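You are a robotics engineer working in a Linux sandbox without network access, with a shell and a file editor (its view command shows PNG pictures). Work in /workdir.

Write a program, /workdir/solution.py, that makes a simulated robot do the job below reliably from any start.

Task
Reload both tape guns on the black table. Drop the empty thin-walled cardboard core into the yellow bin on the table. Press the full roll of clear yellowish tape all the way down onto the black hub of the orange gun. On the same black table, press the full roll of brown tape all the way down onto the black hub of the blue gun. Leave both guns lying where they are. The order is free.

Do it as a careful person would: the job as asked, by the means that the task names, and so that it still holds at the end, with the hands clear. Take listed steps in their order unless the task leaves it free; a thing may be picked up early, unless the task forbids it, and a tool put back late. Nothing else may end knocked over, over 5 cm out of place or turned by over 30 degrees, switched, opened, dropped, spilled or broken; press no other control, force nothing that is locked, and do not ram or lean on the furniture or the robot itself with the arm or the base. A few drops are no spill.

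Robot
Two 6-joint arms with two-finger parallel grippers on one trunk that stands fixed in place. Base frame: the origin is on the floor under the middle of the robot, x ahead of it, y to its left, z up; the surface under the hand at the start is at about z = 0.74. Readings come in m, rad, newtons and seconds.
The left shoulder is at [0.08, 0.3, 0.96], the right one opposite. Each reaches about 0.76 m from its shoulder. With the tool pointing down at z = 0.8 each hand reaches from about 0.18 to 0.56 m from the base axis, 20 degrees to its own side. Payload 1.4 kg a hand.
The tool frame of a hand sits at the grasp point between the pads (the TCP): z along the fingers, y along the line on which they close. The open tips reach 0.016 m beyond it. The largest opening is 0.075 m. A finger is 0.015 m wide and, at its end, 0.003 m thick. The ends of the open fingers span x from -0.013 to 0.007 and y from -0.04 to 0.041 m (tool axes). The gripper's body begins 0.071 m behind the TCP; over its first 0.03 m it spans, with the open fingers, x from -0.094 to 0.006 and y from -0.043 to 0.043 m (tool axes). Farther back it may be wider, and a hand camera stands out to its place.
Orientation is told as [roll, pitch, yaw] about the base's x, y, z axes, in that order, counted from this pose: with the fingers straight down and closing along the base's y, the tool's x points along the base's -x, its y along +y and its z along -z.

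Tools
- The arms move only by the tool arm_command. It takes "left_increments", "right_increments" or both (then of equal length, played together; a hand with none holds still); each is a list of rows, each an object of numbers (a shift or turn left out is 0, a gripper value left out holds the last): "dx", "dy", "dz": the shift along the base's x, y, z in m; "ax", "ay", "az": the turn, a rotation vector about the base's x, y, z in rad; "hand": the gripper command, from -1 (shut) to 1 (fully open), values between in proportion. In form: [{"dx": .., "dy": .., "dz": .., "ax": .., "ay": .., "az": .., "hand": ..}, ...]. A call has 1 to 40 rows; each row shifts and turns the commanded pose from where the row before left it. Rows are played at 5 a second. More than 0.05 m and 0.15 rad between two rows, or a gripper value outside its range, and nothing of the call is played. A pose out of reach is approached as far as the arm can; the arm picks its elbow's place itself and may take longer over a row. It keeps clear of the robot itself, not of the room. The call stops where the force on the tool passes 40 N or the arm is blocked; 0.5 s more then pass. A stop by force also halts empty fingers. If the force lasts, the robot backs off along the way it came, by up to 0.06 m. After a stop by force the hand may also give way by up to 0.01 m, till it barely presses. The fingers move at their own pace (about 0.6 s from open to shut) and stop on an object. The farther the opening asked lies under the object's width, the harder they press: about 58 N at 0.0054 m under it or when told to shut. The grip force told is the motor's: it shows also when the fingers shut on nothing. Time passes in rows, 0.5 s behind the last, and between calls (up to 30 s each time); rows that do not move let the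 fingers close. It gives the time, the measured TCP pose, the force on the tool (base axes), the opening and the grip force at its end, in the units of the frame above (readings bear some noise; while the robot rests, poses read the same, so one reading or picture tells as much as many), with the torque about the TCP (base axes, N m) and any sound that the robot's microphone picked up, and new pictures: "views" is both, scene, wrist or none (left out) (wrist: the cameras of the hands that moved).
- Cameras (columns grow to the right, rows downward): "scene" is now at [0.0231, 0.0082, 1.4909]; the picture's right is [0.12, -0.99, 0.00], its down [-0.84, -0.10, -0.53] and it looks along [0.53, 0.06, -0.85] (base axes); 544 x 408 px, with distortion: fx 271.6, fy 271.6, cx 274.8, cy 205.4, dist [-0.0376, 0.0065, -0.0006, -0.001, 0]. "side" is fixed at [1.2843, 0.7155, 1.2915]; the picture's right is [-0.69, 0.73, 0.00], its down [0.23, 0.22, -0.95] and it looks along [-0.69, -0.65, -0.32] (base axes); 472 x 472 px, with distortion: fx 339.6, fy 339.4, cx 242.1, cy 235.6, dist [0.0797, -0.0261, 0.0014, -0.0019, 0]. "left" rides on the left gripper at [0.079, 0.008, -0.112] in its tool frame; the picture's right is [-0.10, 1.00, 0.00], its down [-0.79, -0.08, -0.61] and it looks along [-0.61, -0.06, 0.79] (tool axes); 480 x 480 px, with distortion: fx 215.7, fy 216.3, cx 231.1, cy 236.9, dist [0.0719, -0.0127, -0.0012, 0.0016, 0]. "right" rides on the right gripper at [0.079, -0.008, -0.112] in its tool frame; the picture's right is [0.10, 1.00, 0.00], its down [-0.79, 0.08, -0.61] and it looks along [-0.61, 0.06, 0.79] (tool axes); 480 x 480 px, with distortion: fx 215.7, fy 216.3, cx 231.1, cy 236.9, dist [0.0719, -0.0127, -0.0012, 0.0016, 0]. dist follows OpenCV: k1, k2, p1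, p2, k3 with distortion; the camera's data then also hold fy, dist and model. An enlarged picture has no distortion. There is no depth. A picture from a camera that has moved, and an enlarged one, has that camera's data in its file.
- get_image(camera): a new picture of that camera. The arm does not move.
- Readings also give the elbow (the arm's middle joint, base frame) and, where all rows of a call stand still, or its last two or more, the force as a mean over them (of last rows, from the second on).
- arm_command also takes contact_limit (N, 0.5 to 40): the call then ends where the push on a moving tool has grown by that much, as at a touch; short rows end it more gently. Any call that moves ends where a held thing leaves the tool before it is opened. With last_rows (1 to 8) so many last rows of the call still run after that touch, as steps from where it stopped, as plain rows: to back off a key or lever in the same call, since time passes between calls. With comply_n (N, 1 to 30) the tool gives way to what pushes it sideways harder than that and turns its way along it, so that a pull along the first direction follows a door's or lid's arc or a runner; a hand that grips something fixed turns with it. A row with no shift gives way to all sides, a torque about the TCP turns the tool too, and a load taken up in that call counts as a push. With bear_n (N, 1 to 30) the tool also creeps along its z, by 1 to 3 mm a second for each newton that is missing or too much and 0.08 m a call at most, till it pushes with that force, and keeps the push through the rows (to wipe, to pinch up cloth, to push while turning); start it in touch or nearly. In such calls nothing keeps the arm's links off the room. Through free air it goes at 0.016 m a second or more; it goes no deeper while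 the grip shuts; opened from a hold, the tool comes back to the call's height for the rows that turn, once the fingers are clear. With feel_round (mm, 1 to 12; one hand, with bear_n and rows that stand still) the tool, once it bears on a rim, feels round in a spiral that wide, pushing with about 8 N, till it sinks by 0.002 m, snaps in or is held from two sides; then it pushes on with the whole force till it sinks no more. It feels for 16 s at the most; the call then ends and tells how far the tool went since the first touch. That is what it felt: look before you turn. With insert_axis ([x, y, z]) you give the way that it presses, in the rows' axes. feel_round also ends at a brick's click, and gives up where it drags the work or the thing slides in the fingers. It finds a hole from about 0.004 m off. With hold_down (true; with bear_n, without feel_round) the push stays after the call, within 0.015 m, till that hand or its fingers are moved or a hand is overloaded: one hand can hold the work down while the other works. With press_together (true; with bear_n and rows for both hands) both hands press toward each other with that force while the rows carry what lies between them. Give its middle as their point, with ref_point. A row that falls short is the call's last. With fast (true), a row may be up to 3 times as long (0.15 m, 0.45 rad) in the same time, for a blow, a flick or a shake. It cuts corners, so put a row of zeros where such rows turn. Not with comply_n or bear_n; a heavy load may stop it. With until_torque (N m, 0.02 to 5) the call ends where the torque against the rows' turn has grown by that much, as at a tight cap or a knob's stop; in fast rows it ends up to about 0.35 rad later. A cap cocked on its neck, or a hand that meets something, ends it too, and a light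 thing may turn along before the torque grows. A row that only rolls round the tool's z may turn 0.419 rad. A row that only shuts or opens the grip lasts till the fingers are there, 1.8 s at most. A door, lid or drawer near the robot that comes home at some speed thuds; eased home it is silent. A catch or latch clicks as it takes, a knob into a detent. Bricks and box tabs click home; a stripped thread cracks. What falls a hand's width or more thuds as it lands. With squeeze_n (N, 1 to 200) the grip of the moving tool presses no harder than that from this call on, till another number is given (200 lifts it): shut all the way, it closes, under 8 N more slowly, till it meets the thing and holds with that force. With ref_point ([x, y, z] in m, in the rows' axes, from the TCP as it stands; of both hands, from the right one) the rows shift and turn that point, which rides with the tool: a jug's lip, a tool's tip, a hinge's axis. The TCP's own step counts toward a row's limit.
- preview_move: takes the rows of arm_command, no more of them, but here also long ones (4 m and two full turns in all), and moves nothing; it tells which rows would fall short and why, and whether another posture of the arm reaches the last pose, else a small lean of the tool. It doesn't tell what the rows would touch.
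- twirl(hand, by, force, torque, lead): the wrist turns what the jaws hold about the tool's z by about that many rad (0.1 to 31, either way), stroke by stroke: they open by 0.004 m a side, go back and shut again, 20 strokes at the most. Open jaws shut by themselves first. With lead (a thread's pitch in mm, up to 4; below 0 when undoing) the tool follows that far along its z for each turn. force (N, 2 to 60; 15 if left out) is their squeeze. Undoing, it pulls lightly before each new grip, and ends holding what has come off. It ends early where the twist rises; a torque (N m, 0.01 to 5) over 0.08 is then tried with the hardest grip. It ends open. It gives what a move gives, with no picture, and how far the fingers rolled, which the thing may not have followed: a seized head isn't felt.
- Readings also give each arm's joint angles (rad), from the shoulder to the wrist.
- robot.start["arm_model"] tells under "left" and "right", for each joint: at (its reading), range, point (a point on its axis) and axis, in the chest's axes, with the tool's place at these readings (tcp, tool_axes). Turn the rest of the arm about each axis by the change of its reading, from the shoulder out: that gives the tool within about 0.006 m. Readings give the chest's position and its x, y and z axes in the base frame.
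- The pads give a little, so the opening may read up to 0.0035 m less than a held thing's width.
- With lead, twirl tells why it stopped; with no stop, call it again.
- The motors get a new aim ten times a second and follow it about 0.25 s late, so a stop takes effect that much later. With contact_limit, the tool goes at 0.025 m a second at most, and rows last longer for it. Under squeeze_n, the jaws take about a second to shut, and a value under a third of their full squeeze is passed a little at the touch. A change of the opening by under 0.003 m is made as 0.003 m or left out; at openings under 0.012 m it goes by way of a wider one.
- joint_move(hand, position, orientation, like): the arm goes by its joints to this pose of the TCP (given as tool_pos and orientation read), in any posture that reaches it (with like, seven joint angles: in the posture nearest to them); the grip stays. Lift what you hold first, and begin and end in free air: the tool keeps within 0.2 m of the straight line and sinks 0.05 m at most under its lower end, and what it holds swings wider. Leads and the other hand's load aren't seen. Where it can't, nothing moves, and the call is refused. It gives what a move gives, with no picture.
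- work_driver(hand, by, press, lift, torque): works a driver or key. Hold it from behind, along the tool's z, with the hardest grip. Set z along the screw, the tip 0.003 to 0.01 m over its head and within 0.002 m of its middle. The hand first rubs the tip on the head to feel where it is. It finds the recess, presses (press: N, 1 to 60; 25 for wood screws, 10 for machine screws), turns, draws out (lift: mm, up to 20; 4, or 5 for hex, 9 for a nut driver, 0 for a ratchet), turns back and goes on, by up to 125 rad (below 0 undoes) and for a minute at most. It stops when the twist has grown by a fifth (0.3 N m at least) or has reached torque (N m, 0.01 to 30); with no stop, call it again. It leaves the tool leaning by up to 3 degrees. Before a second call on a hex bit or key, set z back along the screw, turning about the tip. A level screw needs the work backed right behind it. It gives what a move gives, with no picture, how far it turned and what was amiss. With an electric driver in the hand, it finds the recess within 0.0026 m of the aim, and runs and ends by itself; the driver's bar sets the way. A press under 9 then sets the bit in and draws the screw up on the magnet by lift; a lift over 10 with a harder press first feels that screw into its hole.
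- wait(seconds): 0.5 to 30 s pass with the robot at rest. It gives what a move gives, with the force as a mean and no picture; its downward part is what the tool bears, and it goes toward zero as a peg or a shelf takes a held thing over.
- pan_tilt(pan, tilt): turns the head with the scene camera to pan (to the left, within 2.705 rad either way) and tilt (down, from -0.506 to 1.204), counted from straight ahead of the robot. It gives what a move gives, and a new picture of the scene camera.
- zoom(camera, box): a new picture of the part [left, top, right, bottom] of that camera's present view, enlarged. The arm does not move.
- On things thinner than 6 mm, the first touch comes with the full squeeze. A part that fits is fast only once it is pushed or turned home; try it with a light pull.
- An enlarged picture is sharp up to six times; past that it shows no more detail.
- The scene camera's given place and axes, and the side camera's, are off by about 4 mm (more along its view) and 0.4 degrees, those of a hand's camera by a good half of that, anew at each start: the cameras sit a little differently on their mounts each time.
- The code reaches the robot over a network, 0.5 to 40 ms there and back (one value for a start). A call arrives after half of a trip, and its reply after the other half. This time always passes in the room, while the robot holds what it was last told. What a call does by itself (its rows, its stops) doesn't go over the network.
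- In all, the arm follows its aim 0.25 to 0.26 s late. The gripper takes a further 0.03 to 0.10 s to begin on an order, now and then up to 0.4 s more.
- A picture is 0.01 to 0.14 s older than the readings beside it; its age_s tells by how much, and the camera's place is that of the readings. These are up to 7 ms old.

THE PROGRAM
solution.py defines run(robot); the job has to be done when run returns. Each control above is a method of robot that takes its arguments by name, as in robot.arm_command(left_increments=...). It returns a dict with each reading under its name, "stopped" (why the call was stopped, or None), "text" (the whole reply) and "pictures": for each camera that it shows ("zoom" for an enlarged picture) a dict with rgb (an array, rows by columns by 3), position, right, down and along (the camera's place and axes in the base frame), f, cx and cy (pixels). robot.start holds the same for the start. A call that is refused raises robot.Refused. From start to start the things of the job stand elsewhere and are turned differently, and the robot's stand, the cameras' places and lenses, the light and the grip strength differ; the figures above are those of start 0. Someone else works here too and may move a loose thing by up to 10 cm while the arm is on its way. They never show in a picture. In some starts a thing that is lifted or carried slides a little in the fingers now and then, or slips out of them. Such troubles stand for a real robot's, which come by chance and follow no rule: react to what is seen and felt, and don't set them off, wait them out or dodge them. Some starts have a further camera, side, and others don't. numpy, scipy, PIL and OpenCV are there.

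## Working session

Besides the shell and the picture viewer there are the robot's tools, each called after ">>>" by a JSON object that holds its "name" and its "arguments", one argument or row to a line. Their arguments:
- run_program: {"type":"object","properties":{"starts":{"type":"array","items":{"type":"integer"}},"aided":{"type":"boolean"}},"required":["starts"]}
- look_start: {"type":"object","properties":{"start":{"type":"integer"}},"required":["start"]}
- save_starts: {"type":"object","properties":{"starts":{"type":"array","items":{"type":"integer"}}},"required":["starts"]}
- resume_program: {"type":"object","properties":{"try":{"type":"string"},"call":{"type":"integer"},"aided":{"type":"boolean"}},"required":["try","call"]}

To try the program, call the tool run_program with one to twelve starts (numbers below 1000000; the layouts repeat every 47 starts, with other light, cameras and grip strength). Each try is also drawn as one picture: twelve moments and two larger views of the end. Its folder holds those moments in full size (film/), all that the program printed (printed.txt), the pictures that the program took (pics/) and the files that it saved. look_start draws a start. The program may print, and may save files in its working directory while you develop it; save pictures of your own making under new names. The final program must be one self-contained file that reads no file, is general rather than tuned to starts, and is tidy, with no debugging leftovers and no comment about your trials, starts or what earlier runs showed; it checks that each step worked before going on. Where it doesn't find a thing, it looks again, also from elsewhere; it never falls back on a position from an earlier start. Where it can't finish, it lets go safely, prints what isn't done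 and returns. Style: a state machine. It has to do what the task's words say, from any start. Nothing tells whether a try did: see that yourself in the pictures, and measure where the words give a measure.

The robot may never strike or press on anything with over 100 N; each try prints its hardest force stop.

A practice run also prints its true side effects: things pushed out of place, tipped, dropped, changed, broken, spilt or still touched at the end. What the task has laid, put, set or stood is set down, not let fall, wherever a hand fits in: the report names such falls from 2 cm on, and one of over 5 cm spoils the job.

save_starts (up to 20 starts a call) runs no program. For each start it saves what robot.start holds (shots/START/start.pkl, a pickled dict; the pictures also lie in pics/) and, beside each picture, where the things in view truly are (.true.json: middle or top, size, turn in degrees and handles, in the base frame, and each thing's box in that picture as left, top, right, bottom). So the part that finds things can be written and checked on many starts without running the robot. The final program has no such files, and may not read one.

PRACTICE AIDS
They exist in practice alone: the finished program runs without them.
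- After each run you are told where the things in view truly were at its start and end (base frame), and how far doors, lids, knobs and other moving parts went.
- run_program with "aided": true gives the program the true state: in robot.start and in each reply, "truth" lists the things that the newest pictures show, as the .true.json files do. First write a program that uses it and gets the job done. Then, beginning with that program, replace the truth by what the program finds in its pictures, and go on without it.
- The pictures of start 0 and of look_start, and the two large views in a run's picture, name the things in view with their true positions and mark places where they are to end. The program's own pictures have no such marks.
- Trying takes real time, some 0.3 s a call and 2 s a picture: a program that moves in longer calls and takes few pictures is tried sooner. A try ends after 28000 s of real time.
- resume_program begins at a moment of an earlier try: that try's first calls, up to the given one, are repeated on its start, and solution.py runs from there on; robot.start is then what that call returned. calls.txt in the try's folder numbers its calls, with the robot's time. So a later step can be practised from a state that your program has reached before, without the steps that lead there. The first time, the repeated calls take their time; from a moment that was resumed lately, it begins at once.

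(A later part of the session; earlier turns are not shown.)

```bash
cd /workdir && cat src/f_plan.py; cat t_plan.py; cat exp_head.py; cat dev.py
```

```text
# ---------------------------------------------------------------- planning

TIP = np.array([0.007, 0.0, 0.016])
GRIP_DEPTH = 0.020
HOVER = 0.075
MOUNT_HEIGHTS = np.array([0.012, 0.06, 0.125])
YAWS = np.radians(np.arange(-120.0, 121.0, 10.0))


def wall(kind):
    return RADIUS[kind] - BORE


def nominal_load(kind, pitch, side):
    """Where an upright tube lies in a hand that takes its wall; side is where its middle is."""
    axes = tool_axes(0.0, pitch)
    middle = (RADIUS[kind] + BORE) / 2 - 0.001
    ahead = 0.0075 - 0.006 * np.tan(pitch)
    centre = axes @ TIP + [ahead, side * middle, GRIP_DEPTH]
    return Load(kind, centre @ axes, UP @ axes)


def pose_for(load, centre, axes):
    return centre - apply(axes, load.centre), axes


def rate(arm, world, position, axes, opening, without, load=None):
    """The cost of poses for nearness to joint ends and obstacles; infinite where they won't do."""
    slack = arm.linkage.slack(position, axes)
    centres, radii = arm.balls(position, axes, opening, load)
    clear = world.clearance(centres, radii, without)
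    joints = arm.linkage.joints(arm.linkage.angles(position, axes))
    upper = joints[..., 0, None, :] + np.linspace(0, 1, 6)[:, None] * (joints[..., 1, None, :] - joints[..., 0, None, :])
    camera = position + apply(axes, hand_balls(0.0)[-1, :3])
    clear = np.minimum(clear, np.linalg.norm(upper - camera[..., None, :], axis=-1).min(-1) - 0.075)
    cost = 4 * np.maximum(0.3 - slack, 0) + 100 * np.maximum(0.025 - clear, 0)
    return np.where((slack > 0.07) & (clear > 0.005), cost, np.inf)


def hidden_share(arm, eye, load, position, axes):
    """How much of a held rim the arm hides from the head camera."""
    centres, radii = arm.balls(position, axes, wall(load.kind))
    joints = arm.linkage.joints(arm.linkage.angles(position, axes))
    limbs = [joints[..., i, :] * (1 - s) + joints[..., i + 1, :] * s for i in (1, 2) for s in np.linspace(0, 1, 7 - 2 * i)]
    centres = np.concatenate([centres, np.stack(limbs, -2)], -2) - eye
    radii = np.r_[radii, np.full(len(limbs), 0.045)]
    rim = position[..., None, :] + (load.centre + CARD * spokes(load.normal, 16)) @ np.swapaxes(axes, -1, -2) - eye
    along = unit(rim) @ np.swapaxes(centres, -1, -2)
    off = (centres ** 2).sum(-1)[..., None, :] - along ** 2
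    return ((off < radii ** 2) & (along < np.linalg.norm(rim, axis=-1)[..., None])).any(-1).mean(-1)


def best_yaw(arm, world, load, pitch, centre, heights, opening, without, carried=False, eye=None):
    """The best heading of a hand that meets a tube's rim at some heights over a place."""
    yaws = bearing(centre - arm.linkage.base) + YAWS
    axes = np.repeat(tool_axes(yaws, pitch)[:, None], len(heights), 1)
    position, axes = pose_for(load, centre + np.multiply.outer(heights, UP), axes)
    cost = rate(arm, world, position, axes, opening, without, load if carried else None).max(1) + 0.3 * abs(YAWS)
    if eye is not None:
        cost += 8 * np.maximum(hidden_share(arm, eye, load, position, axes).max(1) - 0.25, 0)
    return cost.min(), yaws[cost.argmin()]


def plan_pick(arm, world, load, pitch, rim):
    heights = np.array([0.0, 0.035, HOVER, 0.11])
    return best_yaw(arm, world, load, pitch, rim.centre, heights, wall(load.kind) + GRASP_PLAY, [load.kind])


def plan_mount(arm, world, load, pitch, eye):
    colour = GUN_OF[load.kind]
    centre = world.guns[colour].foot + (SEAT + TUBE_HEIGHT) * UP
    opening = wall(load.kind) + RELEASE_PLAY
    return best_yaw(arm, world, load, pitch, centre, MOUNT_HEIGHTS, opening, [load.kind, colour], eye=eye)


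def plan_stand(arm, world, load, pitch, spot):
    centre = flat(spot) + (TABLE + TUBE_HEIGHT) * UP
    heights = np.array([0.0, 0.04, 0.11])
    return best_yaw(arm, world, load, pitch, centre, heights, wall(load.kind) + GRASP_PLAY, [load.kind])


def plan_drop(arm, world, load):
    """The best pose from which to let the core go into the bin, with its cost."""
    own = grid(np.arange(-0.05, 0.066, 0.015), span(0.014, 0.007), [0.0]).reshape(-1, 3)
    spots = world.bin.to_base(own)
    toward = bearing(world.bin.foot - arm.linkage.base)
    turns = grid(toward + span(0.6, 0.15), np.radians(np.arange(10.0, 91.0, 10.0))).reshape(-1, 2)
    axes = tool_axes(*turns.T)
    tilt = np.arccos(np.clip(apply(axes, load.normal)[:, 2], -1, 1))
    middle = load.centre - TUBE_HEIGHT / 2 * load.normal
    above = TABLE + BIN_SIZE[2] + 0.08
    position = spots[:, None] - apply(axes, middle) + (above - TABLE) * UP
    spot, way = np.nonzero((arm.linkage.slack(position, axes) > 0.07) & (tilt < 1.15))
    if not len(spot):
        return np.inf, None
    position, axes = position[spot, way], axes[way]
    body = load.balls()
    inside = world.bin.to_own(position[:, None] + body[:, :3] @ np.swapaxes(axes, -1, -2))
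    room = np.minimum(0.07 - abs(inside[..., 1]), np.minimum(0.108 - inside[..., 0], inside[..., 0] + 0.102)) - body[:, 3]
    room = room.min(1)
    cost = np.where(room > 0.008, 100 * np.maximum(0.03 - room, 0), np.inf) + 1.5 * tilt[way] ** 2 + 0.5 * abs(turns[way, 0] - toward)
    keep = np.argsort(cost)[:60]
    sinks = np.arange(0.0, 0.15, 0.02)
    position = position[keep, None] - np.multiply.outer(sinks, UP)
    axes = np.repeat(axes[keep, None], len(sinks), 1)
    on_way = np.maximum.accumulate(rate(arm, world, position, axes, DROP_OPENING, ["core"], load), 1)
    cost = cost[keep, None] + on_way + 10 * (sinks[-1] - sinks)
    best = np.unravel_index(cost.argmin(), cost.shape)
    return cost[best], (position[best], axes[best], sinks[best[1]])


def plan_press(arm, world, kind, rim):
    """The best way to put both open fingertips on a roll's face: cost, axes, TCP from the rim."""
    ways = grid(bearing(rim.centre - arm.linkage.base) + YAWS, np.radians(np.arange(10.0, 66.0, 5.0)), [-1.0, 1.0]).reshape(-1, 3)
    axes = tool_axes(ways[:, 0], ways[:, 1])
    chord = 0.027 * ways[:, 2:] * heading(ways[:, 0])
    offset = chord - apply(axes, TIP)
    heights = np.array([-0.004, 0.03, HOVER])
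    position = rim.centre + offset[:, None] + np.multiply.outer(heights, UP)
    stack = np.repeat(axes[:, None], len(heights), 1)
    cost = rate(arm, world, position, stack, OPEN, [kind, GUN_OF[kind]]).max(1)
    cost += np.where(arm.linkage.slack(position[:, 0] - 0.04 * UP, axes) > 0.05, 0, np.inf)
    cost += 0.5 * abs(ways[:, 0] - bearing(rim.centre - arm.linkage.base)) + 1.5 * abs(ways[:, 1] - 0.35)
    cost += 0.3 * (ways[:, 2] > 0) + 400 * chord @ flat(rim.normal)
    best = cost.argmin()
    return cost[best], axes[best], offset[best]


@dataclass
class Errand:
    """One tube's trip: which arm takes it how, and to where ("hub", "bin" or "table")."""
    cost: float
    arm: Arm
    load: Load
    pitch: float
    yaw: float
    goal: str
    spot: np.ndarray = None


def holds(kind):
    """The ways to hold a tube, with what each costs."""
    best = 0.6 if kind == "core" else 0.4
    for pitch in np.radians(np.arange(0.0, 46.0 if kind == "core" else 61.0, 5.0)):
        for side in (1, -1):
            yield 1.5 * abs(pitch - best), pitch, nominal_load(kind, pitch, side)


def endings(arms, world, kind, eye):
    """Every arm and hold with which a tube could be brought home, with the cost of that."""
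    found = []
    for arm in arms:
        for cost, pitch, load in holds(kind):
            cost += plan_drop(arm, world, load)[0] if kind == "core" else plan_mount(arm, world, load, pitch, eye)[0]
            if np.isfinite(cost):
                found.append((cost, arm, pitch, load))
    return sorted(found, key=lambda ending: ending[0])


def best_errand(world, rim, ways, goal):
    best = None
    for cost, arm, pitch, load in ways:
        if best and cost >= best.cost:
            break
        extra, yaw = plan_pick(arm, world, load, pitch, rim)
        if np.isfinite(extra) and (best is None or cost + extra < best.cost):
            best = Errand(cost + extra, arm, load, pitch, yaw, goal)
    return best


def free_spots(world, kind):
    """Places with room for a tube; they lie between things, so they are on the table."""
    feet = [rim.foot for rim in world.tubes.values()] + [gun.foot for gun in world.guns.values()]
    feet += [gun.to_base([0.19, 0.025, 0]) for gun in world.guns.values()]
    hull = cv2.convexHull(np.array(feet, np.float32)[:, :2].copy())
    spots = grid(np.arange(0.2, 0.8, 0.03), span(0.7, 0.03), [TABLE + 0.03]).reshape(-1, 3)
    spots = spots[[cv2.pointPolygonTest(hull, (float(x), float(y)), True) > -0.01 for x, y, _ in spots]]
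    ring = spots[:, None] + np.vstack([np.zeros(3), (RADIUS[kind] - 0.005) * spokes(UP, 12), 0.025 * spokes(UP, 6)])
    return spots[world.clearance(ring, 0.005, [kind]) > 0.02]


def plan_relay(arms, world, kind, ways):
    """A trip to a free place from which the tube can be brought home."""
    rim = world.tubes[kind]
    options = []
    for spot in free_spots(world, kind):
        onward = best_errand(world, Rim(flat(spot) + (TABLE + TUBE_HEIGHT) * UP, UP), ways[:3], None)
        if onward and gap_xy(spot, rim.centre) > 0.04:
            options.append((onward.cost + 2 * gap_xy(spot, rim.centre), spot))
    for _, spot in sorted(options, key=lambda option: option[0])[:8]:
        stands = [(cost + plan_stand(arm, world, load, pitch, spot)[0], arm, pitch, load)
                  for arm in arms for cost, pitch, load in holds(kind)]
        errand = best_errand(world, rim, sorted((s for s in stands if np.isfinite(s[0])), key=lambda s: s[0]), "table")
        if errand:
            errand.spot = spot
            return errand
    return None


def plan_errand(arms, world, kind, eye, relay):
    ways = endings(arms, world, kind, eye)
    errand = best_errand(world, world.tubes[kind], ways, "bin" if kind == "core" else "hub")
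    return plan_relay(arms, world, kind, ways) if relay and ways and errand is None else errand


def plan_way(arm, world, goal, without):
    """Poses from where the tool is told to be to a goal: up as far as needed, across, and down."""
    linkage, ends = arm.linkage, (arm.told, goal)
    wanted = 0.03 if arm.load else 0.025
    best = None
    for level in min(end[0][2] for end in ends) + np.arange(0.0, 0.25, 0.015):
        raised = []
        for position, axes in ends:
            steps = position + np.multiply.outer(np.linspace(0, max(level - position[2], 0), 12), UP)
            fine = np.minimum.accumulate(linkage.slack(steps, np.repeat(axes[None], 12, 0)) > 0.04)
            raised.append(linkage.angles(steps[max(fine.sum() - 1, 0)], axes))
        path = linkage.pose(raised[0] + np.linspace(0, 1, 40)[:, None] * (raised[1] - raised[0]))
        clear = world.clearance(*arm.balls(*path, max(arm.gap, arm.opening), arm.load), without).min()
        if best is None or clear > best[0] + 0.002:
            best = clear, path
        if clear >= wanted:
            break
    if best[0] < 0.003:
        raise Setback(f"no free way for the {arm.name} arm")
    positions = np.vstack([ends[0][0], best[1][0], goal[0]])
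    turns = Rotation.from_matrix([ends[0][1], *best[1][1], goal[1]])
    pace = 0.028 if arm.load else 0.04
    lengths = np.maximum(np.linalg.norm(np.diff(positions, axis=0), axis=1) / pace, (turns[1:] * turns[:-1].inv()).magnitude() / 0.12)
    times = np.r_[0, np.cumsum(lengths + 1e-6)]
    count = int(times[-1] * 1.15) + 2
    share = np.arange(1, count + 1) / count
    moments = np.minimum(times[-1] * (share - 0.5 * np.sin(2 * np.pi * share) / (2 * np.pi)), times[-1])
    return list(zip(np.stack([np.interp(moments, times, p) for p in positions.T], -1), Slerp(times, turns)(moments).as_matrix()))

from solution import *
from dev import truth
import pickle,time,sys
np.set_printoptions(suppress=True,linewidth=200,precision=3)
class R: pass
N={'core':'empty tape core','clear':'clear tape roll','brown':'brown tape stock roll'}
def world(s):
    T=truth(s); w=World()
    for k,n in N.items(): w.tubes[k]=Rim(np.array(T[n]['centre'])+[0,0,0.036],UP)
    o=T['orange tape gun hub']; h=np.radians(o['yaw']+90)
    w.guns['orange']=Placed(np.r_[o['top'][:2],TABLE],h)
    w.guns['blue']=Placed(w.guns['orange'].to_base([0.063,0.2485,0]),h)
    w.bin=Placed(np.r_[T['parts bin']['centre'][:2],TABLE],np.radians(T['parts bin']['yaw']+90))
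    return w
def setup(s):
    r=R(); r.start=pickle.load(open(f'shots/{s}/start.pkl','rb')); L=Link(r)
    return [Arm(L,'left'),Arm(L,'right')],world(s)
if __name__=='__main__':
  for s in map(int,sys.argv[1:]):
    arms,w=setup(s)
    if s==0:
        for a in arms:
            p,Q=a.pose; an=a.linkage.angles(p,Q); print(an,a.linkage.low,a.linkage.high)
            Q=turn([0.3,-0.2,0.5])@Q; an=a.linkage.angles(p,Q); p2,Q2=a.linkage.pose(an[None]); print(abs(p2-p).max(),abs(Q2-Q).max(),a.linkage.slack(*a.rest))
    line='%2d'%s
    for k in N:
        t=time.time(); e=plan_errand(arms,w,k,np.array([0.023,0,1.49]),True)
        if e is None: line+=' | %s NONE'%k; continue
        side=np.sign(e.load.centre[1])
        line+=' | %s %s p%2.0f s%+d y%4.0f c%.1f %s'%(k,e.arm.name[0],np.degrees(e.pitch),side,np.degrees(e.yaw-bearing(w.tubes[k].centre-e.arm.linkage.base)),e.cost,e.goal if e.spot is None else e.spot)
        if k=='core':
            c,(p,Q,sink)=plan_drop(e.arm,w,e.load); line+=' pitch%.0f sink%.2f'%(np.degrees(np.arccos(-Q[2,2])),sink)
        else:
            seat=Rim(w.guns[GUN_OF[k]].foot+0.078*UP,UP); line+=' pr%.1f'%min(plan_press(a,w,k,seat)[0] for a in arms)
        line+=' %.1fs'%(time.time()-t)
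    print(line)
import numpy as np, cv2, pickle
from scipy.spatial.transform import Rotation as Rot
R0=np.diag([-1.,1,-1])
def rv(v): return Rot.from_rotvec(v).as_matrix()
def tool(psi,th): return rv([0,0,np.radians(psi)])@rv([0,-np.radians(th),0])@R0
def proj(pic,P):
    d=np.array(P)-pic['position']
    z=d@pic['along']
    return np.array([pic['cx']+pic['f']*(d@pic['right'])/z, pic['cy']+pic['f']*(d@pic['down'])/z])
class Bot:
    def __init__(s,robot):
        s.robot=robot; s.r=robot.start; s.log=[]; s.n=0
        s.cmd={h:s.pose(h) for h in ('left','right')}
        s.log.append(('start',{},s.strip(s.r)))
    def strip(s,r):
        return {k:v for k,v in r.items() if k!='pictures'}
    def call(s,name,**k):
        r=getattr(s.robot,name)(**k); s.n+=1
        s.log.append((name,k,s.strip(r)))
        pickle.dump(s.log,open('log.pkl','wb'))
        if 'left_tool_pos' in r: s.r=r
        return r
    def pose(s,h):
        return np.array(s.r[h+'_tool_pos']),Rot.from_euler('xyz',s.r[h+'_orientation']).as_matrix()@R0
    def zoom(s,cam,pic,P,w):
        u=proj(pic,P); H,W=pic['rgb'].shape[:2]; h=w*H/W
        u=np.clip(u,[w,h],[W-w,H-h])
        return s.call('zoom',camera=cam,box=[int(u[0]-w),int(u[1]-h),int(u[0]+w),int(u[1]+h)])
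    def move(s,h,p,R=None,step=0.03,hand=None,hold=1,**k):
        p0,Rc=s.cmd[h]; p=np.array(p,float); R=Rc if R is None else R
        d=p-p0; w=Rot.from_matrix(R@Rc.T).as_rotvec()
        n=max(1,int(np.ceil(max(np.linalg.norm(d)/step,np.linalg.norm(w)/0.12))))
        row=dict(zip(('dx','dy','dz','ax','ay','az'),map(float,np.r_[d,w]/n)))
        if hand is not None: row['hand']=hand
        r=s.call('arm_command',**{h+'_increments':[row]*n+[{}]*hold},**k)
        s.cmd[h]=(p,R)
        x,Q=s.pose(h)
        print(s.n,h,'cmd',np.round(p,4),'err mm',np.round((x-p)*1e3,1),'deg',np.round(np.degrees(Rot.from_matrix(Q@R.T).as_rotvec()),2),'F',r[h+'_wrist_force'],'T',r[h+'_wrist_torque'],'gap',r[h+'_finger_gap'],r[h+'_grasp_force'],r['stopped'])
        extra=[l for l in r['text'].split('\n') if not l.split(':')[0] in r]
        if extra: print('   ',extra)
        return r
import numpy as np, cv2, json, pickle, glob
from scipy.spatial.transform import Rotation as Rot
from scipy.optimize import least_squares
from scipy.ndimage import map_coordinates, gaussian_filter1d
R0=np.diag([-1.,1,-1])
def rv(v): return Rot.from_rotvec(v).as_matrix()
def loadpic(f):
    f=f[:-4] if f.endswith('.png') else f
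    d=json.load(open(f+'.json'))
    for k in ('position','right','down','along','dist'):
        if k in d: d[k]=np.array(d[k],float)
    d['rgb']=cv2.imread(f+'.png')[:,:,::-1].copy()
    return d
def truth(s):
    T={}
    for f in glob.glob(f'/workdir/shots/{s%47}/pics/*.true.json'):
        for t in json.load(open(f))['things']: T[t['name']]=t
    return T
class Cam:
    def __init__(s,d):
        s.rgb=d['rgb']; s.p=np.array(d['position'],float); s.R=Rot.from_matrix(np.array([d['right'],d['down'],d['along']]).T).as_matrix()
        s.f=np.array([d['f'],d.get('fy',d['f'])]); s.c=np.array([d['cx'],d['cy']]); s.k=np.array(d.get('dist',np.zeros(5)),float)
    def proj(s,P,p=None,R=None):
        q=(np.asarray(P,float)-(s.p if p is None else p))@(s.R if R is None else R)
        x=q[...,0]/q[...,2];y=q[...,1]/q[...,2];r=x*x+y*y;k=s.k
        g=1+r*(k[0]+r*(k[1]+r*k[4]))
        return np.stack([x*g+2*k[2]*x*y+k[3]*(r+2*x*x),y*g+k[2]*(r+2*y*y)+2*k[3]*x*y],-1)*s.f+s.c
def circle(c,r,n=90):
    a=np.arange(n)*2*np.pi/n
    return np.asarray(c)+r*np.stack([np.cos(a),np.sin(a),0*a],1)
```

```bash
cd /workdir && ls runs runs/007* runs/006* | head -120; ls start0/pics
```

```text
runs:
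004_start0
005_start0
006_start0
007_start0
008_start47
008_start48
008_start49
008_start51
008_start54
008_start58
008_start61
008_start65
008_start73
008_start74
008_start84
008_start88

runs/006_start0:
calls.txt
film
film.png
log.pkl
pics
printed.txt
solution.py

runs/007_start0:
calls.txt
film
film.png
log.pkl
pics
printed.txt
solution.py
000_left.json
000_left.png
000_right.json
000_right.png
000_scene.json
000_scene.png
000_side.json
000_side.png
```

View /workdir/start0/pics/000_scene.png

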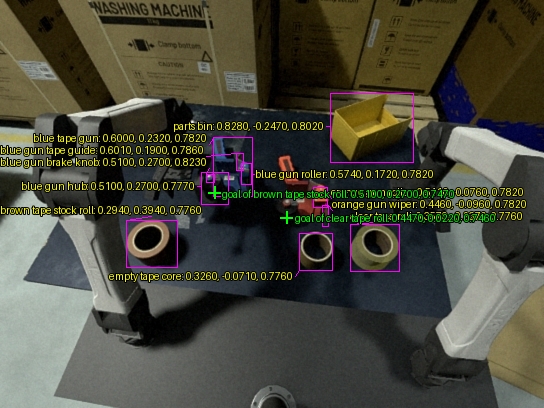

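```bash
cd /workdir && sed -n '/^def run/,$p' runs/006_start0/solution.py; cat runs/006_start0/printed.txt | cut -c1-220; sed -n '/^def run/,$p' runs/007_start0/solution.py; cat runs/007_start0/printed.txt | cut -c1-220
```

```text
def run(robot):
    b=Bot(robot); side=robot.start['pictures']['side']
    T={t['name']:t for t in robot.start['truth']}
    def see(name,P=None,w=40):
        r=b.zoom('side',side,P,w)
        for t in r['truth']:
            T[t['name']]=t
            if t['name'] in (name,'orange tape gun','orange gun hub spring','orange tape gun hub'): print('     ',t['name'],t.get('centre',t.get('top')),t.get('tilt'),t.get('yaw'),t.get('now'))
    b.move('left',(0.3,0.5,0.95))
    name='clear tape roll'; h='right'
    c=np.array(T[name]['centre']); hub=np.array(T['orange tape gun hub']['top'])
    th=25; s=1
    R=tool(10,th); g=c+[0,0,0.036-0.010]-s*0.048*R[:,1]
    b.move(h,g+[0,0,0.07],R,hand=0.4,views='wrist')
    b.move(h,g+[0,0,0.03],R)
    b.move(h,g,R,step=0.01,views='wrist')
    see(name,c)
    b.move(h,g,R,hand=-1,hold=3,views='wrist')
    see(name,c)
    b.move(h,g+[0,0,0.125],R,views='wrist')
    see(name,c+[0,0,0.125])
    R2=tool(40,th); t=hub+[0,0,0.072-0.010]-s*0.048*R2[:,1]
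    b.move(h,t+[0,0,0.12],R2,views='both')
    see(name,hub+[0,0,0.1])
    b.move(h,t+[0,0,0.10],R2,views='both')
    see(name,hub+[0,0,0.1])
    e=np.array(T[name]['centre'])-hub; e[2]=0; print('e',e); t=t-e
    b.move(h,t+[0,0,0.085],R2,step=0.005,views='both')
    see(name,hub+[0,0,0.1])
    e=np.array(T[name]['centre'])-hub; e[2]=0; print('e',e); t=t-e
    for z in (0.07,0.06,0.05,0.04,0.03,0.02,0.01,0.0):
        r=b.move(h,t+[0,0,z],R2,step=0.005,views='wrist' if z in (0.05,0.02) else 'none')
        see(name,hub+[0,0,0.07])
        if r['stopped']: break
1 left cmd [0.3  0.5  0.95] err mm [ 1.2 -1.2 -4.8] deg [0.12 0.8  0.11] F [-0.5, -0.3, -1.8] T [0.08, 0.0, 0.05] gap 0.0751 0.1 None
2 right cmd [ 0.3653 -0.2843  0.872 ] err mm [ 1.2 -1.4 -0.3] deg [-0.29  0.43 -0.3 ] F [4.7, 0.4, -0.8] T [-0.03, 0.04, -0.06] gap 0.053 0.0 None
3 right cmd [ 0.3653 -0.2843  0.832 ] err mm [ 2.7 -1.6  4.1] deg [-0.19 -0.42 -0.1 ] F [0.9, -0.6, 2.2] T [-0.02, 0.05, -0.02] gap 0.053 0.1 None
4 right cmd [ 0.3653 -0.2843  0.802 ] err mm [ 1.1 -1.4  4.8] deg [-0.2  -0.36 -0.04] F [0.1, -0.5, 2.1] T [-0.03, 0.07, 0.0] gap 0.053 0.0 None
      clear tape roll [0.357, -0.237, 0.776] 0 -28.0 None
      orange tape gun hub [0.447, 0.022, 0.746] None -90.0 None
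6 right cmd [ 0.3653 -0.2843  0.802 ] err mm [ 0.9 -1.1  3.7] deg [-0.19 -0.42 -0.1 ] F [0.6, 0.1, 0.3] T [-0.1, 0.24, -0.01] gap 0.0207 58.6 None
      clear tape roll [0.363, -0.238, 0.777] 1 -33.0 None
      orange tape gun hub [0.447, 0.022, 0.746] None -90.0 None
8 right cmd [ 0.3653 -0.2843  0.927 ] err mm [ -9.2  -2.9 -11.8] deg [-0.76  2.79 -0.03] F [-0.9, 0.1, -7.9] T [-0.09, -0.13, 0.04] gap 0.0207 57.9 None
      clear tape roll [0.35, -0.24, 0.885] 3 -33.0 None
      orange tape gun hub [0.447, 0.022, 0.746] None -90.0 None
10 right cmd [ 0.4779 -0.0148  0.928 ] err mm [ -4.5 -11.9  -8.3] deg [-2.02  0.95 -0.48] F [-5.9, -3.8, -5.0] T [-0.14, -0.17, -0.05] gap 0.0207 58.2 None
      clear tape roll [0.446, 0.009, 0.887] 3 -4.0 None
      orange tape gun hub [0.447, 0.022, 0.746] None -90.0 None
12 right cmd [ 0.4779 -0.0148  0.908 ] err mm [ -4.3 -11.2  -3.2] deg [-2.02  1.02 -0.52] F [1.0, -0.2, -1.7] T [-0.17, -0.06, -0.06] gap 0.0207 57.9 None
      clear tape roll [0.446, 0.01, 0.872] 3 -4.0 None
      orange tape gun hub [0.447, 0.022, 0.746] None -90.0 None
e [-0.001 -0.012  0.   ]
14 right cmd [ 0.4789 -0.0028  0.893 ] err mm [ -5.6 -10.2 -12.6] deg [-2.31  1.75  0.12] F [-9.5, -7.1, -5.2] T [-0.12, -0.11, 0.0] gap 0.0207 58.1 None
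      clear tape roll [0.445, 0.022, 0.848] 3 -3.0 None
      orange tape gun hub [0.447, 0.022, 0.747] None -90.0 None
e [-0.002  0.     0.   ]
16 right cmd [ 0.4809 -0.0028  0.878 ] err mm [-3.6 -7.  -7.2] deg [-2.05  1.29  0.18] F [0.3, -0.6, -1.8] T [-0.15, -0.01, 0.02] gap 0.0207 58.1 None
      clear tape roll [0.449, 0.025, 0.838] 3 -3.0 None
      orange tape gun hub [0.447, 0.022, 0.746] None -90.0 None
18 right cmd [ 0.4809 -0.0028  0.868 ] err mm [-4.4 -8.2 -0.2] deg [-2.14  1.07  0.09] F [0.1, -0.2, 2.4] T [-0.09, 0.15, 0.07] gap 0.0207 58.5 None
      clear tape roll [0.449, 0.024, 0.836] 3 -3.0 None
      orange tape gun hub [0.447, 0.022, 0.746] None -90.0 None
20 right cmd [ 0.4809 -0.0028  0.858 ] err mm [-4.6 -8.2  9.1] deg [-1.91  0.88  0.11] F [3.2, 2.7, 5.6] T [-0.13, 0.29, 0.09] gap 0.0207 58.0 None
      clear tape roll [0.448, 0.024, 0.835] 2 -3.0 None
      orange tape gun hub [0.447, 0.022, 0.746] None -90.0 None
22 right cmd [ 0.4809 -0.0028  0.848 ] err mm [-4.6 -8.3  0.3] deg [-1.87  0.92  0.13] F [-3.8, -2.7, 0.3] T [-0.11, 0.0, 0.02] gap 0.0207 57.7 None
      clear tape roll [0.448, 0.024, 0.816] 3 -3.0 None
      orange tape gun hub [0.447, 0.023, 0.746] None -90.0 None
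      orange gun hub spring [0.465, 0.051, 0.778] None None 0.0024
24 right cmd [ 0.4809 -0.0028  0.838 ] err mm [-4.7 -8.1  4.1] deg [-1.91  1.04  0.16] F [-0.9, -1.6, 2.8] T [-0.09, 0.04, 0.04] gap 0.0207 57.9 None
      clear tape roll [0.448, 0.024, 0.81] 3 -3.0 None
      orange tape gun hub [0.447, 0.023, 0.746] None -91.0 None
      orange gun hub spring [0.465, 0.051, 0.778] None None 0.0027
26 right cmd [ 0.4809 -0.0028  0.828 ] err mm [-4.9 -7.4  1.6] deg [-1.75  1.1   0.23] F [-0.3, -1.2, 1.5] T [-0.04, 0.02, 0.04] gap 0.0207 58.4 None
      clear tape roll [0.448, 0.025, 0.798] 3 -3.0 None
      orange tape gun hub [0.448, 0.024, 0.746] None -91.0 None
      orange gun hub spring [0.465, 0.051, 0.778] None None 0.0032
28 right cmd [ 0.4809 -0.0028  0.818 ] err mm [-4.  -5.8  8.2] deg [-1.37  1.05  0.34] F [-0.9, -1.9, 2.7] T [-0.03, 0.07, 0.07] gap 0.0207 58.4 None
      clear tape roll [0.449, 0.027, 0.795] 2 -3.0 None
      orange tape gun hub [0.448, 0.026, 0.746] None -92.0 None
      orange gun hub spring [0.466, 0.053, 0.778] None None 0.0031
30 right cmd [ 0.4809 -0.0028  0.808 ] err mm [-3.3 -4.6 17. ] deg [-0.99  0.76  0.39] F [0.8, -0.9, 6.7] T [-0.05, 0.13, 0.08] gap 0.0207 58.3 None
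      clear tape roll [0.449, 0.028, 0.794] 2 -3.0 None
      orange tape gun hub [0.449, 0.027, 0.746] None -93.0 None
      orange gun hub spring [0.467, 0.055, 0.778] None None 0.0027
def run(robot):
    b=Bot(robot); side=b.call('get_image',camera='side')['pictures']['side']
    T={}
    def see(name,P=None,w=40):
        r=b.zoom('side',side,P,w)
        for t in r['truth']:
            T[t['name']]=t
            if t['name'] in (name,'orange tape gun','orange gun hub spring','orange tape gun hub'): print('     ',t['name'],t.get('centre',t.get('top')),t.get('tilt'),t.get('yaw'),t.get('now'))
    name='clear tape roll'; h='right'
    hub=np.array([0.448,0.025,0.746])
    R=tool(40,25); p=np.array([0.4809,-0.0028,0.828]); b.cmd[h]=(p,R)
    b.move(h,p+[-0.004,-0.006,0],R,hand=-0.15,hold=3)
    see(name,hub+[0,0,0.07])
    b.move(h,p+[-0.004,-0.006,0.06],R)
    see(name,hub+[0,0,0.07])
    fw=np.array([np.cos(0.7),np.sin(0.7),0])
    tip=R@[0.005,0,0.016]
    t=hub+[0,0,0.072]-0.026*fw-tip
    b.move(h,t+[0,0,0.05],R,hand=1,views='both')
    see(name,hub+[0,0,0.07])
    for z in (0.02,0.01,0.0,-0.01,-0.02,-0.03,-0.04):
        r=b.move(h,t+[0,0,z],R,step=0.005,views='wrist' if z in (0.02,-0.02) else 'none')
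        see(name,hub+[0,0,0.07])
        if r['stopped']: break
    b.move(h,t+[0,0,0.05],R,views='both')
    see(name,hub+[0,0,0.07])
    r=b.move(h,(0.35,-0.3,0.95),tool(0,20),views='both')
    b.zoom('scene',r['pictures']['scene'],hub+[0,0,0.05],45)
2 right cmd [ 0.4769 -0.0088  0.828 ] err mm [ 3.4 -1.6  2. ] deg [-0.84 -0.54 -0.07] F [4.3, 2.2, 1.7] T [-0.08, 0.05, -0.01] gap 0.0316 0.0 None
      clear tape roll [0.448, 0.028, 0.782] 0 -2.0 None
      orange tape gun hub [0.447, 0.027, 0.746] None -93.0 None
      orange gun hub spring [0.465, 0.056, 0.778] None None 0.0017
      orange tape gun [0.536, -0.015, 0.782] 0 -93.0 None
4 right cmd [ 0.4769 -0.0088  0.888 ] err mm [ 2.1 -0.5 -8.1] deg [-0.81  0.39  0.23] F [6.8, 4.1, -0.8] T [-0.06, -0.04, 0.05] gap 0.032 0.0 None
      clear tape roll [0.448, 0.028, 0.782] 0 -2.0 None
      orange tape gun hub [0.447, 0.027, 0.746] None -93.0 None
      orange gun hub spring [0.466, 0.056, 0.778] None None 0.0016
      orange tape gun [0.535, -0.015, 0.782] 0 -93.0 None
6 right cmd [0.4264 0.0068 0.8846] err mm [-0.  -0.  -5.5] deg [-0.49  0.74  0.61] F [4.4, 2.6, 1.0] T [-0.01, 0.04, 0.08] gap 0.0751 0.1 None
      clear tape roll [0.448, 0.028, 0.782] 0 -2.0 None
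      orange tape gun hub [0.447, 0.027, 0.746] None -93.0 None
      orange gun hub spring [0.466, 0.056, 0.778] None None 0.0016
8 right cmd [0.4264 0.0068 0.8546] err mm [-0.5 -0.   5.9] deg [ 0.37 -0.19  0.41] F [-0.4, -0.5, 0.7] T [-0.02, 0.05, 0.05] gap 0.0751 0.1 None
      clear tape roll [0.448, 0.028, 0.782] 0 -2.0 None
      orange tape gun hub [0.447, 0.027, 0.746] None -93.0 None
      orange gun hub spring [0.466, 0.056, 0.778] None None 0.0016
10 right cmd [0.4264 0.0068 0.8446] err mm [1.3 1.1 7.9] deg [ 0.63 -0.42  0.38] F [0.9, -0.7, 1.9] T [0.03, 0.1, 0.04] gap 0.0751 0.1 None
      clear tape roll [0.448, 0.028, 0.782] 0 -2.0 None
      orange tape gun hub [0.447, 0.027, 0.746] None -93.0 None
      orange gun hub spring [0.466, 0.056, 0.778] None None 0.0016
12 right cmd [0.4264 0.0068 0.8346] err mm [0.9 1.6 7.7] deg [ 0.63 -0.42  0.38] F [0.4, 0.5, 2.5] T [-0.03, 0.05, 0.03] gap 0.0751 0.1 None
      clear tape roll [0.448, 0.028, 0.782] 0 -2.0 None
      orange tape gun hub [0.447, 0.027, 0.746] None -93.0 None
      orange gun hub spring [0.466, 0.056, 0.778] None None 0.0016
14 right cmd [0.4264 0.0068 0.8246] err mm [ 3.1  2.2 12.3] deg [ 0.76 -1.06  0.17] F [0.6, -0.2, 3.6] T [-0.08, 0.08, -0.01] gap 0.0751 0.0 None
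      clear tape roll [0.448, 0.028, 0.782] 0 0.0 None
      orange tape gun hub [0.447, 0.027, 0.746] None -93.0 None
      orange gun hub spring [0.464, 0.057, 0.778] None None 0.0017
16 right cmd [0.4264 0.0068 0.8146] err mm [ 3.1  2.1 21.4] deg [ 0.91 -1.24  0.17] F [-3.2, -2.7, 7.9] T [-0.09, 0.0, -0.02] gap 0.0751 0.0 None
      clear tape roll [0.448, 0.028, 0.782] 0 0.0 None
      orange tape gun hub [0.447, 0.027, 0.746] None -93.0 None
      orange gun hub spring [0.464, 0.057, 0.778] None None 0.0017
18 right cmd [0.4264 0.0068 0.8046] err mm [ 3.2  2.3 31. ] deg [ 0.94 -1.28  0.17] F [-1.0, -1.0, 13.7] T [-0.21, 0.11, 0.0] gap 0.0751 0.2 None
      clear tape roll [0.448, 0.028, 0.782] 0 0.0 None
      orange tape gun hub [0.447, 0.027, 0.746] None -93.0 None
      orange gun hub spring [0.464, 0.057, 0.778] None None 0.0016
20 right cmd [0.4264 0.0068 0.7946] err mm [ 5.5  4.9 40.9] deg [ 1.46 -2.05  0.18] F [-1.3, -1.5, 16.3] T [-0.14, 0.16, 0.02] gap 0.0751 0.0 None
      clear tape roll [0.45, 0.03, 0.782] 0 0.0 None
      orange tape gun hub [0.45, 0.029, 0.746] None -94.0 None
      orange gun hub spring [0.467, 0.059, 0.778] None None 0.0016
22 right cmd [0.4264 0.0068 0.8846] err mm [-0.9 -1.4 -7.7] deg [-0.46  0.39  0.23] F [2.6, 1.8, -1.9] T [0.03, -0.02, 0.02] gap 0.0751 0.1 None
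      clear tape roll [0.45, 0.03, 0.782] 0 0.0 None
      orange tape gun hub [0.45, 0.03, 0.746] None -94.0 None
      orange gun hub spring [0.467, 0.059, 0.778] None None 0.0016
24 right cmd [ 0.35 -0.3   0.95] err mm [ 1.9 -0.5 -0.8] deg [-0.11 -0.11 -0.04] F [-2.5, 1.1, -1.9] T [-0.05, -0.09, -0.04] gap 0.0751 0.0 None
```

```bash
cd /workdir && python3 -c "
import pickle
L=pickle.load(open('runs/007_start0/log.pkl','rb'))
print(L[1][2]['text'])
print(L[1][2].keys())
for t in L[1][2].get('truth',[]): print(t)
"; cat shots/0/pics/*scene.true.json | head -c 3000
```

```text
taken
dict_keys(['stopped', 'text', 'taken', 'truth'])
{'name': 'empty tape core', 'centre': [0.326, -0.071, 0.776], 'size': [0.084, 0.084, 0.072], 'yaw': 119.0, 'tilt': 0, 'foot_top_z': [0.74, 0.812]}
{'name': 'parts bin', 'centre': [0.828, -0.247, 0.802], 'size': [0.15, 0.235, 0.125], 'yaw': 33.0, 'tilt': 0, 'foot_top_z': [0.74, 0.865], 'handles': [[0.89, -0.343, 0.805]]}
{'name': 'clear tape roll', 'centre': [0.448, 0.025, 0.798], 'size': [0.116, 0.116, 0.072], 'yaw': -3.0, 'tilt': 3, 'foot_top_z': [0.758, 0.838]}
{'name': 'orange tape gun hub', 'top': [0.448, 0.024, 0.746], 'size': [0.122, 0.122], 'yaw': -91.0}
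{'name': 'brown tape stock roll', 'centre': [0.294, 0.394, 0.776], 'size': [0.112, 0.112, 0.072], 'yaw': 152.0, 'tilt': 0, 'foot_top_z': [0.74, 0.812]}
{'name': 'blue tape gun hub', 'top': [0.51, 0.27, 0.747], 'size': [0.122, 0.122], 'yaw': -90.0}
{'name': 'orange gun brake knob', 'centre': [0.448, 0.024, 0.823], 'handles': [[0.448, 0.024, 0.824]], 'moves': 'turns', 'axis': [0.0, 0.0, -1.0], 'pivot': [0.448, 0.024, 0.74], 'now': 0.0, 'shut_open': [0.0, 180.0]}
{'name': 'orange gun hub', 'centre': [0.447, 0.024, 0.777], 'moves': 'turns', 'axis': [0.0, 0.0, 1.0], 'pivot': [0.448, 0.024, 0.74], 'now': -1.9, 'shut_open': [0.0, 360.0]}
{'name': 'second clear tape length', 'centre': [0.498, 0.053, 0.795], 'moves': 'turns', 'axis': [-0.03, -0.03, -1.0], 'pivot': [0.503, 0.043, 0.795], 'now': 0.0, 'shut_open': [0.0, 140.0]}
{'name': 'orange gun hub spring', 'centre': [0.465, 0.051, 0.778], 'moves': 'slides', 'axis': [-0.55, -0.84, 0.0], 'now': 0.0032, 'shut_open': [0.0, 0.004]}
{'name': 'orange gun roller', 'centre': [0.51, -0.075, 0.782], 'moves': 'turns', 'axis': [0.0, 0.0, 1.0], 'pivot': [0.51, -0.075, 0.74], 'now': -0.0, 'shut_open': [0.0, 360.0]}
{'name': 'orange gun tape guide', 'centre': [0.537, -0.057, 0.786], 'handles': [[0.56, -0.051, 0.808]], 'moves': 'turns', 'axis': [0.0, 0.0, 1.0], 'pivot': [0.543, -0.042, 0.78], 'now': -0.2, 'shut_open': [0.0, 38.0]}
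{'name': 'clear tape end', 'centre': [0.391, 0.025, 0.8], 'handles': [[0.391, 0.021, 0.814]], 'moves': 'turns', 'axis': [-0.03, -0.03, -1.0], 'pivot': [0.391, 0.036, 0.799], 'now': 0.0, 'shut_open': [0.0, 140.0]}
{'name': 'orange gun wiper', 'centre': [0.444, -0.094, 0.782], 'moves': 'turns', 'axis': [0.0, 0.0, -1.0], 'pivot': [0.465, -0.09, 0.78], 'now': 0.0, 'shut_open': [-20.0, 50.0]}
{'name': 'orange tape gun', 'centre': [0.537, -0.016, 0.782], 'size': [0.164, 0.241, 0.084], 'yaw': -91.0, 'tilt': 0, 'foot_top_z': [0.74, 0.825]}
{'name': 'blue gun wiper', 'centre': [0.509, 0.152, 0.782], 'moves': 'turns', 'axis': [0.0, 0.0, -1.0], 'pivot': [0.53, 0.156, 0.78], 'now': -0.0, 'shut_open': [-20.0, 50.0]}
{"time_s": 0.0, "things": [{"name": "empty tape core", "centre": [0.326, -0.071, 0.776], "size": [0.084, 0.084, 0.072], "yaw": 119.0, "tilt": 0, "foot_top_z": [0.74, 0.812], "box": [299, 233, 332, 270]}, {"name": "parts bin", "centre": [0.828, -0.247, 0.802], "size": [0.15, 0.235, 0.125], "yaw": 33.0, "tilt": 0, "foot_top_z": [0.74, 0.865], "handles": [[0.89, -0.343, 0.805]], "box": [330, 93, 413, 162]}, {"name": "clear tape roll", "centre": [0.357, -0.237, 0.776], "size": [0.116, 0.116, 0.072], "yaw": -28.0, "tilt": 0, "foot_top_z": [0.74, 0.812], "box": [350, 224, 399, 271]}, {"name": "orange tape gun hub", "top": [0.447, 0.022, 0.746], "size": [0.122, 0.122], "yaw": -90.0}, {"name": "brown tape stock roll", "centre": [0.294, 0.394, 0.776], "size": [0.112, 0.112, 0.072], "yaw": 152.0, "tilt": 0, "foot_top_z": [0.74, 0.812], "box": [126, 220, 177, 267]}, {"name": "blue tape gun hub", "top": [0.51, 0.27, 0.747], "size": [0.122, 0.122], "yaw": -90.0}, {"name": "blue gun brake knob", "centre": [0.51, 0.27, 0.823], "handles": [[0.51, 0.27, 0.824]], "moves": "turns", "axis":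 [0.0, 0.0, -1.0], "pivot": [0.51, 0.27, 0.74], "now": 0.0, "shut_open": [0.0, 180.0], "box": [206, 174, 214, 182]}, {"name": "blue gun hub", "centre": [0.51, 0.27, 0.777], "moves": "turns", "axis": [0.0, 0.0, 1.0], "pivot": [0.51, 0.27, 0.74], "now": -0.1, "shut_open": [0.0, 360.0], "box": [201, 172, 228, 204]}, {"name": "blue gun hub spring", "centre": [0.528, 0.301, 0.778], "moves": "slides", "axis": [-0.5, -0.87, 0.0], "now": -0.0, "shut_open": [0.0, 0.004]}, {"name": "blue gun wiper", "centre": [0.509, 0.152, 0.782], "moves": "turns", "axis": [0.0, 0.0, -1.0], "pivot": [0.53, 0.156, 0.78], "now": -0.0, "shut_open": [-20.0, 50.0]}, {"name": "orange gun wiper", "centre": [0.446, -0.096, 0.782], "moves": "turns", "axis": [0.0, 0.0, -1.0], "pivot": [0.467, -0.092, 0.78], "now": 0.0, "shut_open": [-20.0, 50.0], "box": [322, 205, 328, 226]}, {"name": "blue gun roller", "centre": [0.574, 0.172, 0.782], "moves": "turns", "axis": [0.0, 0.0, 1.0], "pivot": [0.574, 0.172, 0.74], "now": 1.9, "shut_open": [0.0, 360.0], "box": [241, 163, 251, 184]}, {"name": "blue gun tape guide", "centre": [0.601, 0.19, 0.786], "handles": [[0.624, 0.197, 0.808]], "moves": "turns", "axis": [0.0, 0.0, 1.0], "pivot": [0.606, 0.205, 0.78], "now": -0.2, "shut_open": [0.0, 38.0], "box": [236, 153, 243, 170]}, {"name": "blue tape gun", "centre": [0.6, 0.232, 0.782], "size": [0.164, 0.241, 0.084], "yaw": -90.0, "tilt": 0, "foot_top_z": [0.74, 0.825], "box": [213, 137, 252, 196]}, {"name": "orange gun roller", "centre": [0.511, -0.076, 0.782], "moves": "turns", "axis": [0.0, 0.0, 1.0], "pivot": [0.511, -0.076, 0.74], "now": -0.0, "shut_open": [0.0, 360.0], "box": [313, 187, 327, 207]}, {"name": "orange gun hub spring", "centre": [0.465, 0.053, 0.778], "moves": "slides", "axis": [-0.5, -0.87, 0.0], "now":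 -0.0, "shut_open": [0.0, 0.004]}]}
```

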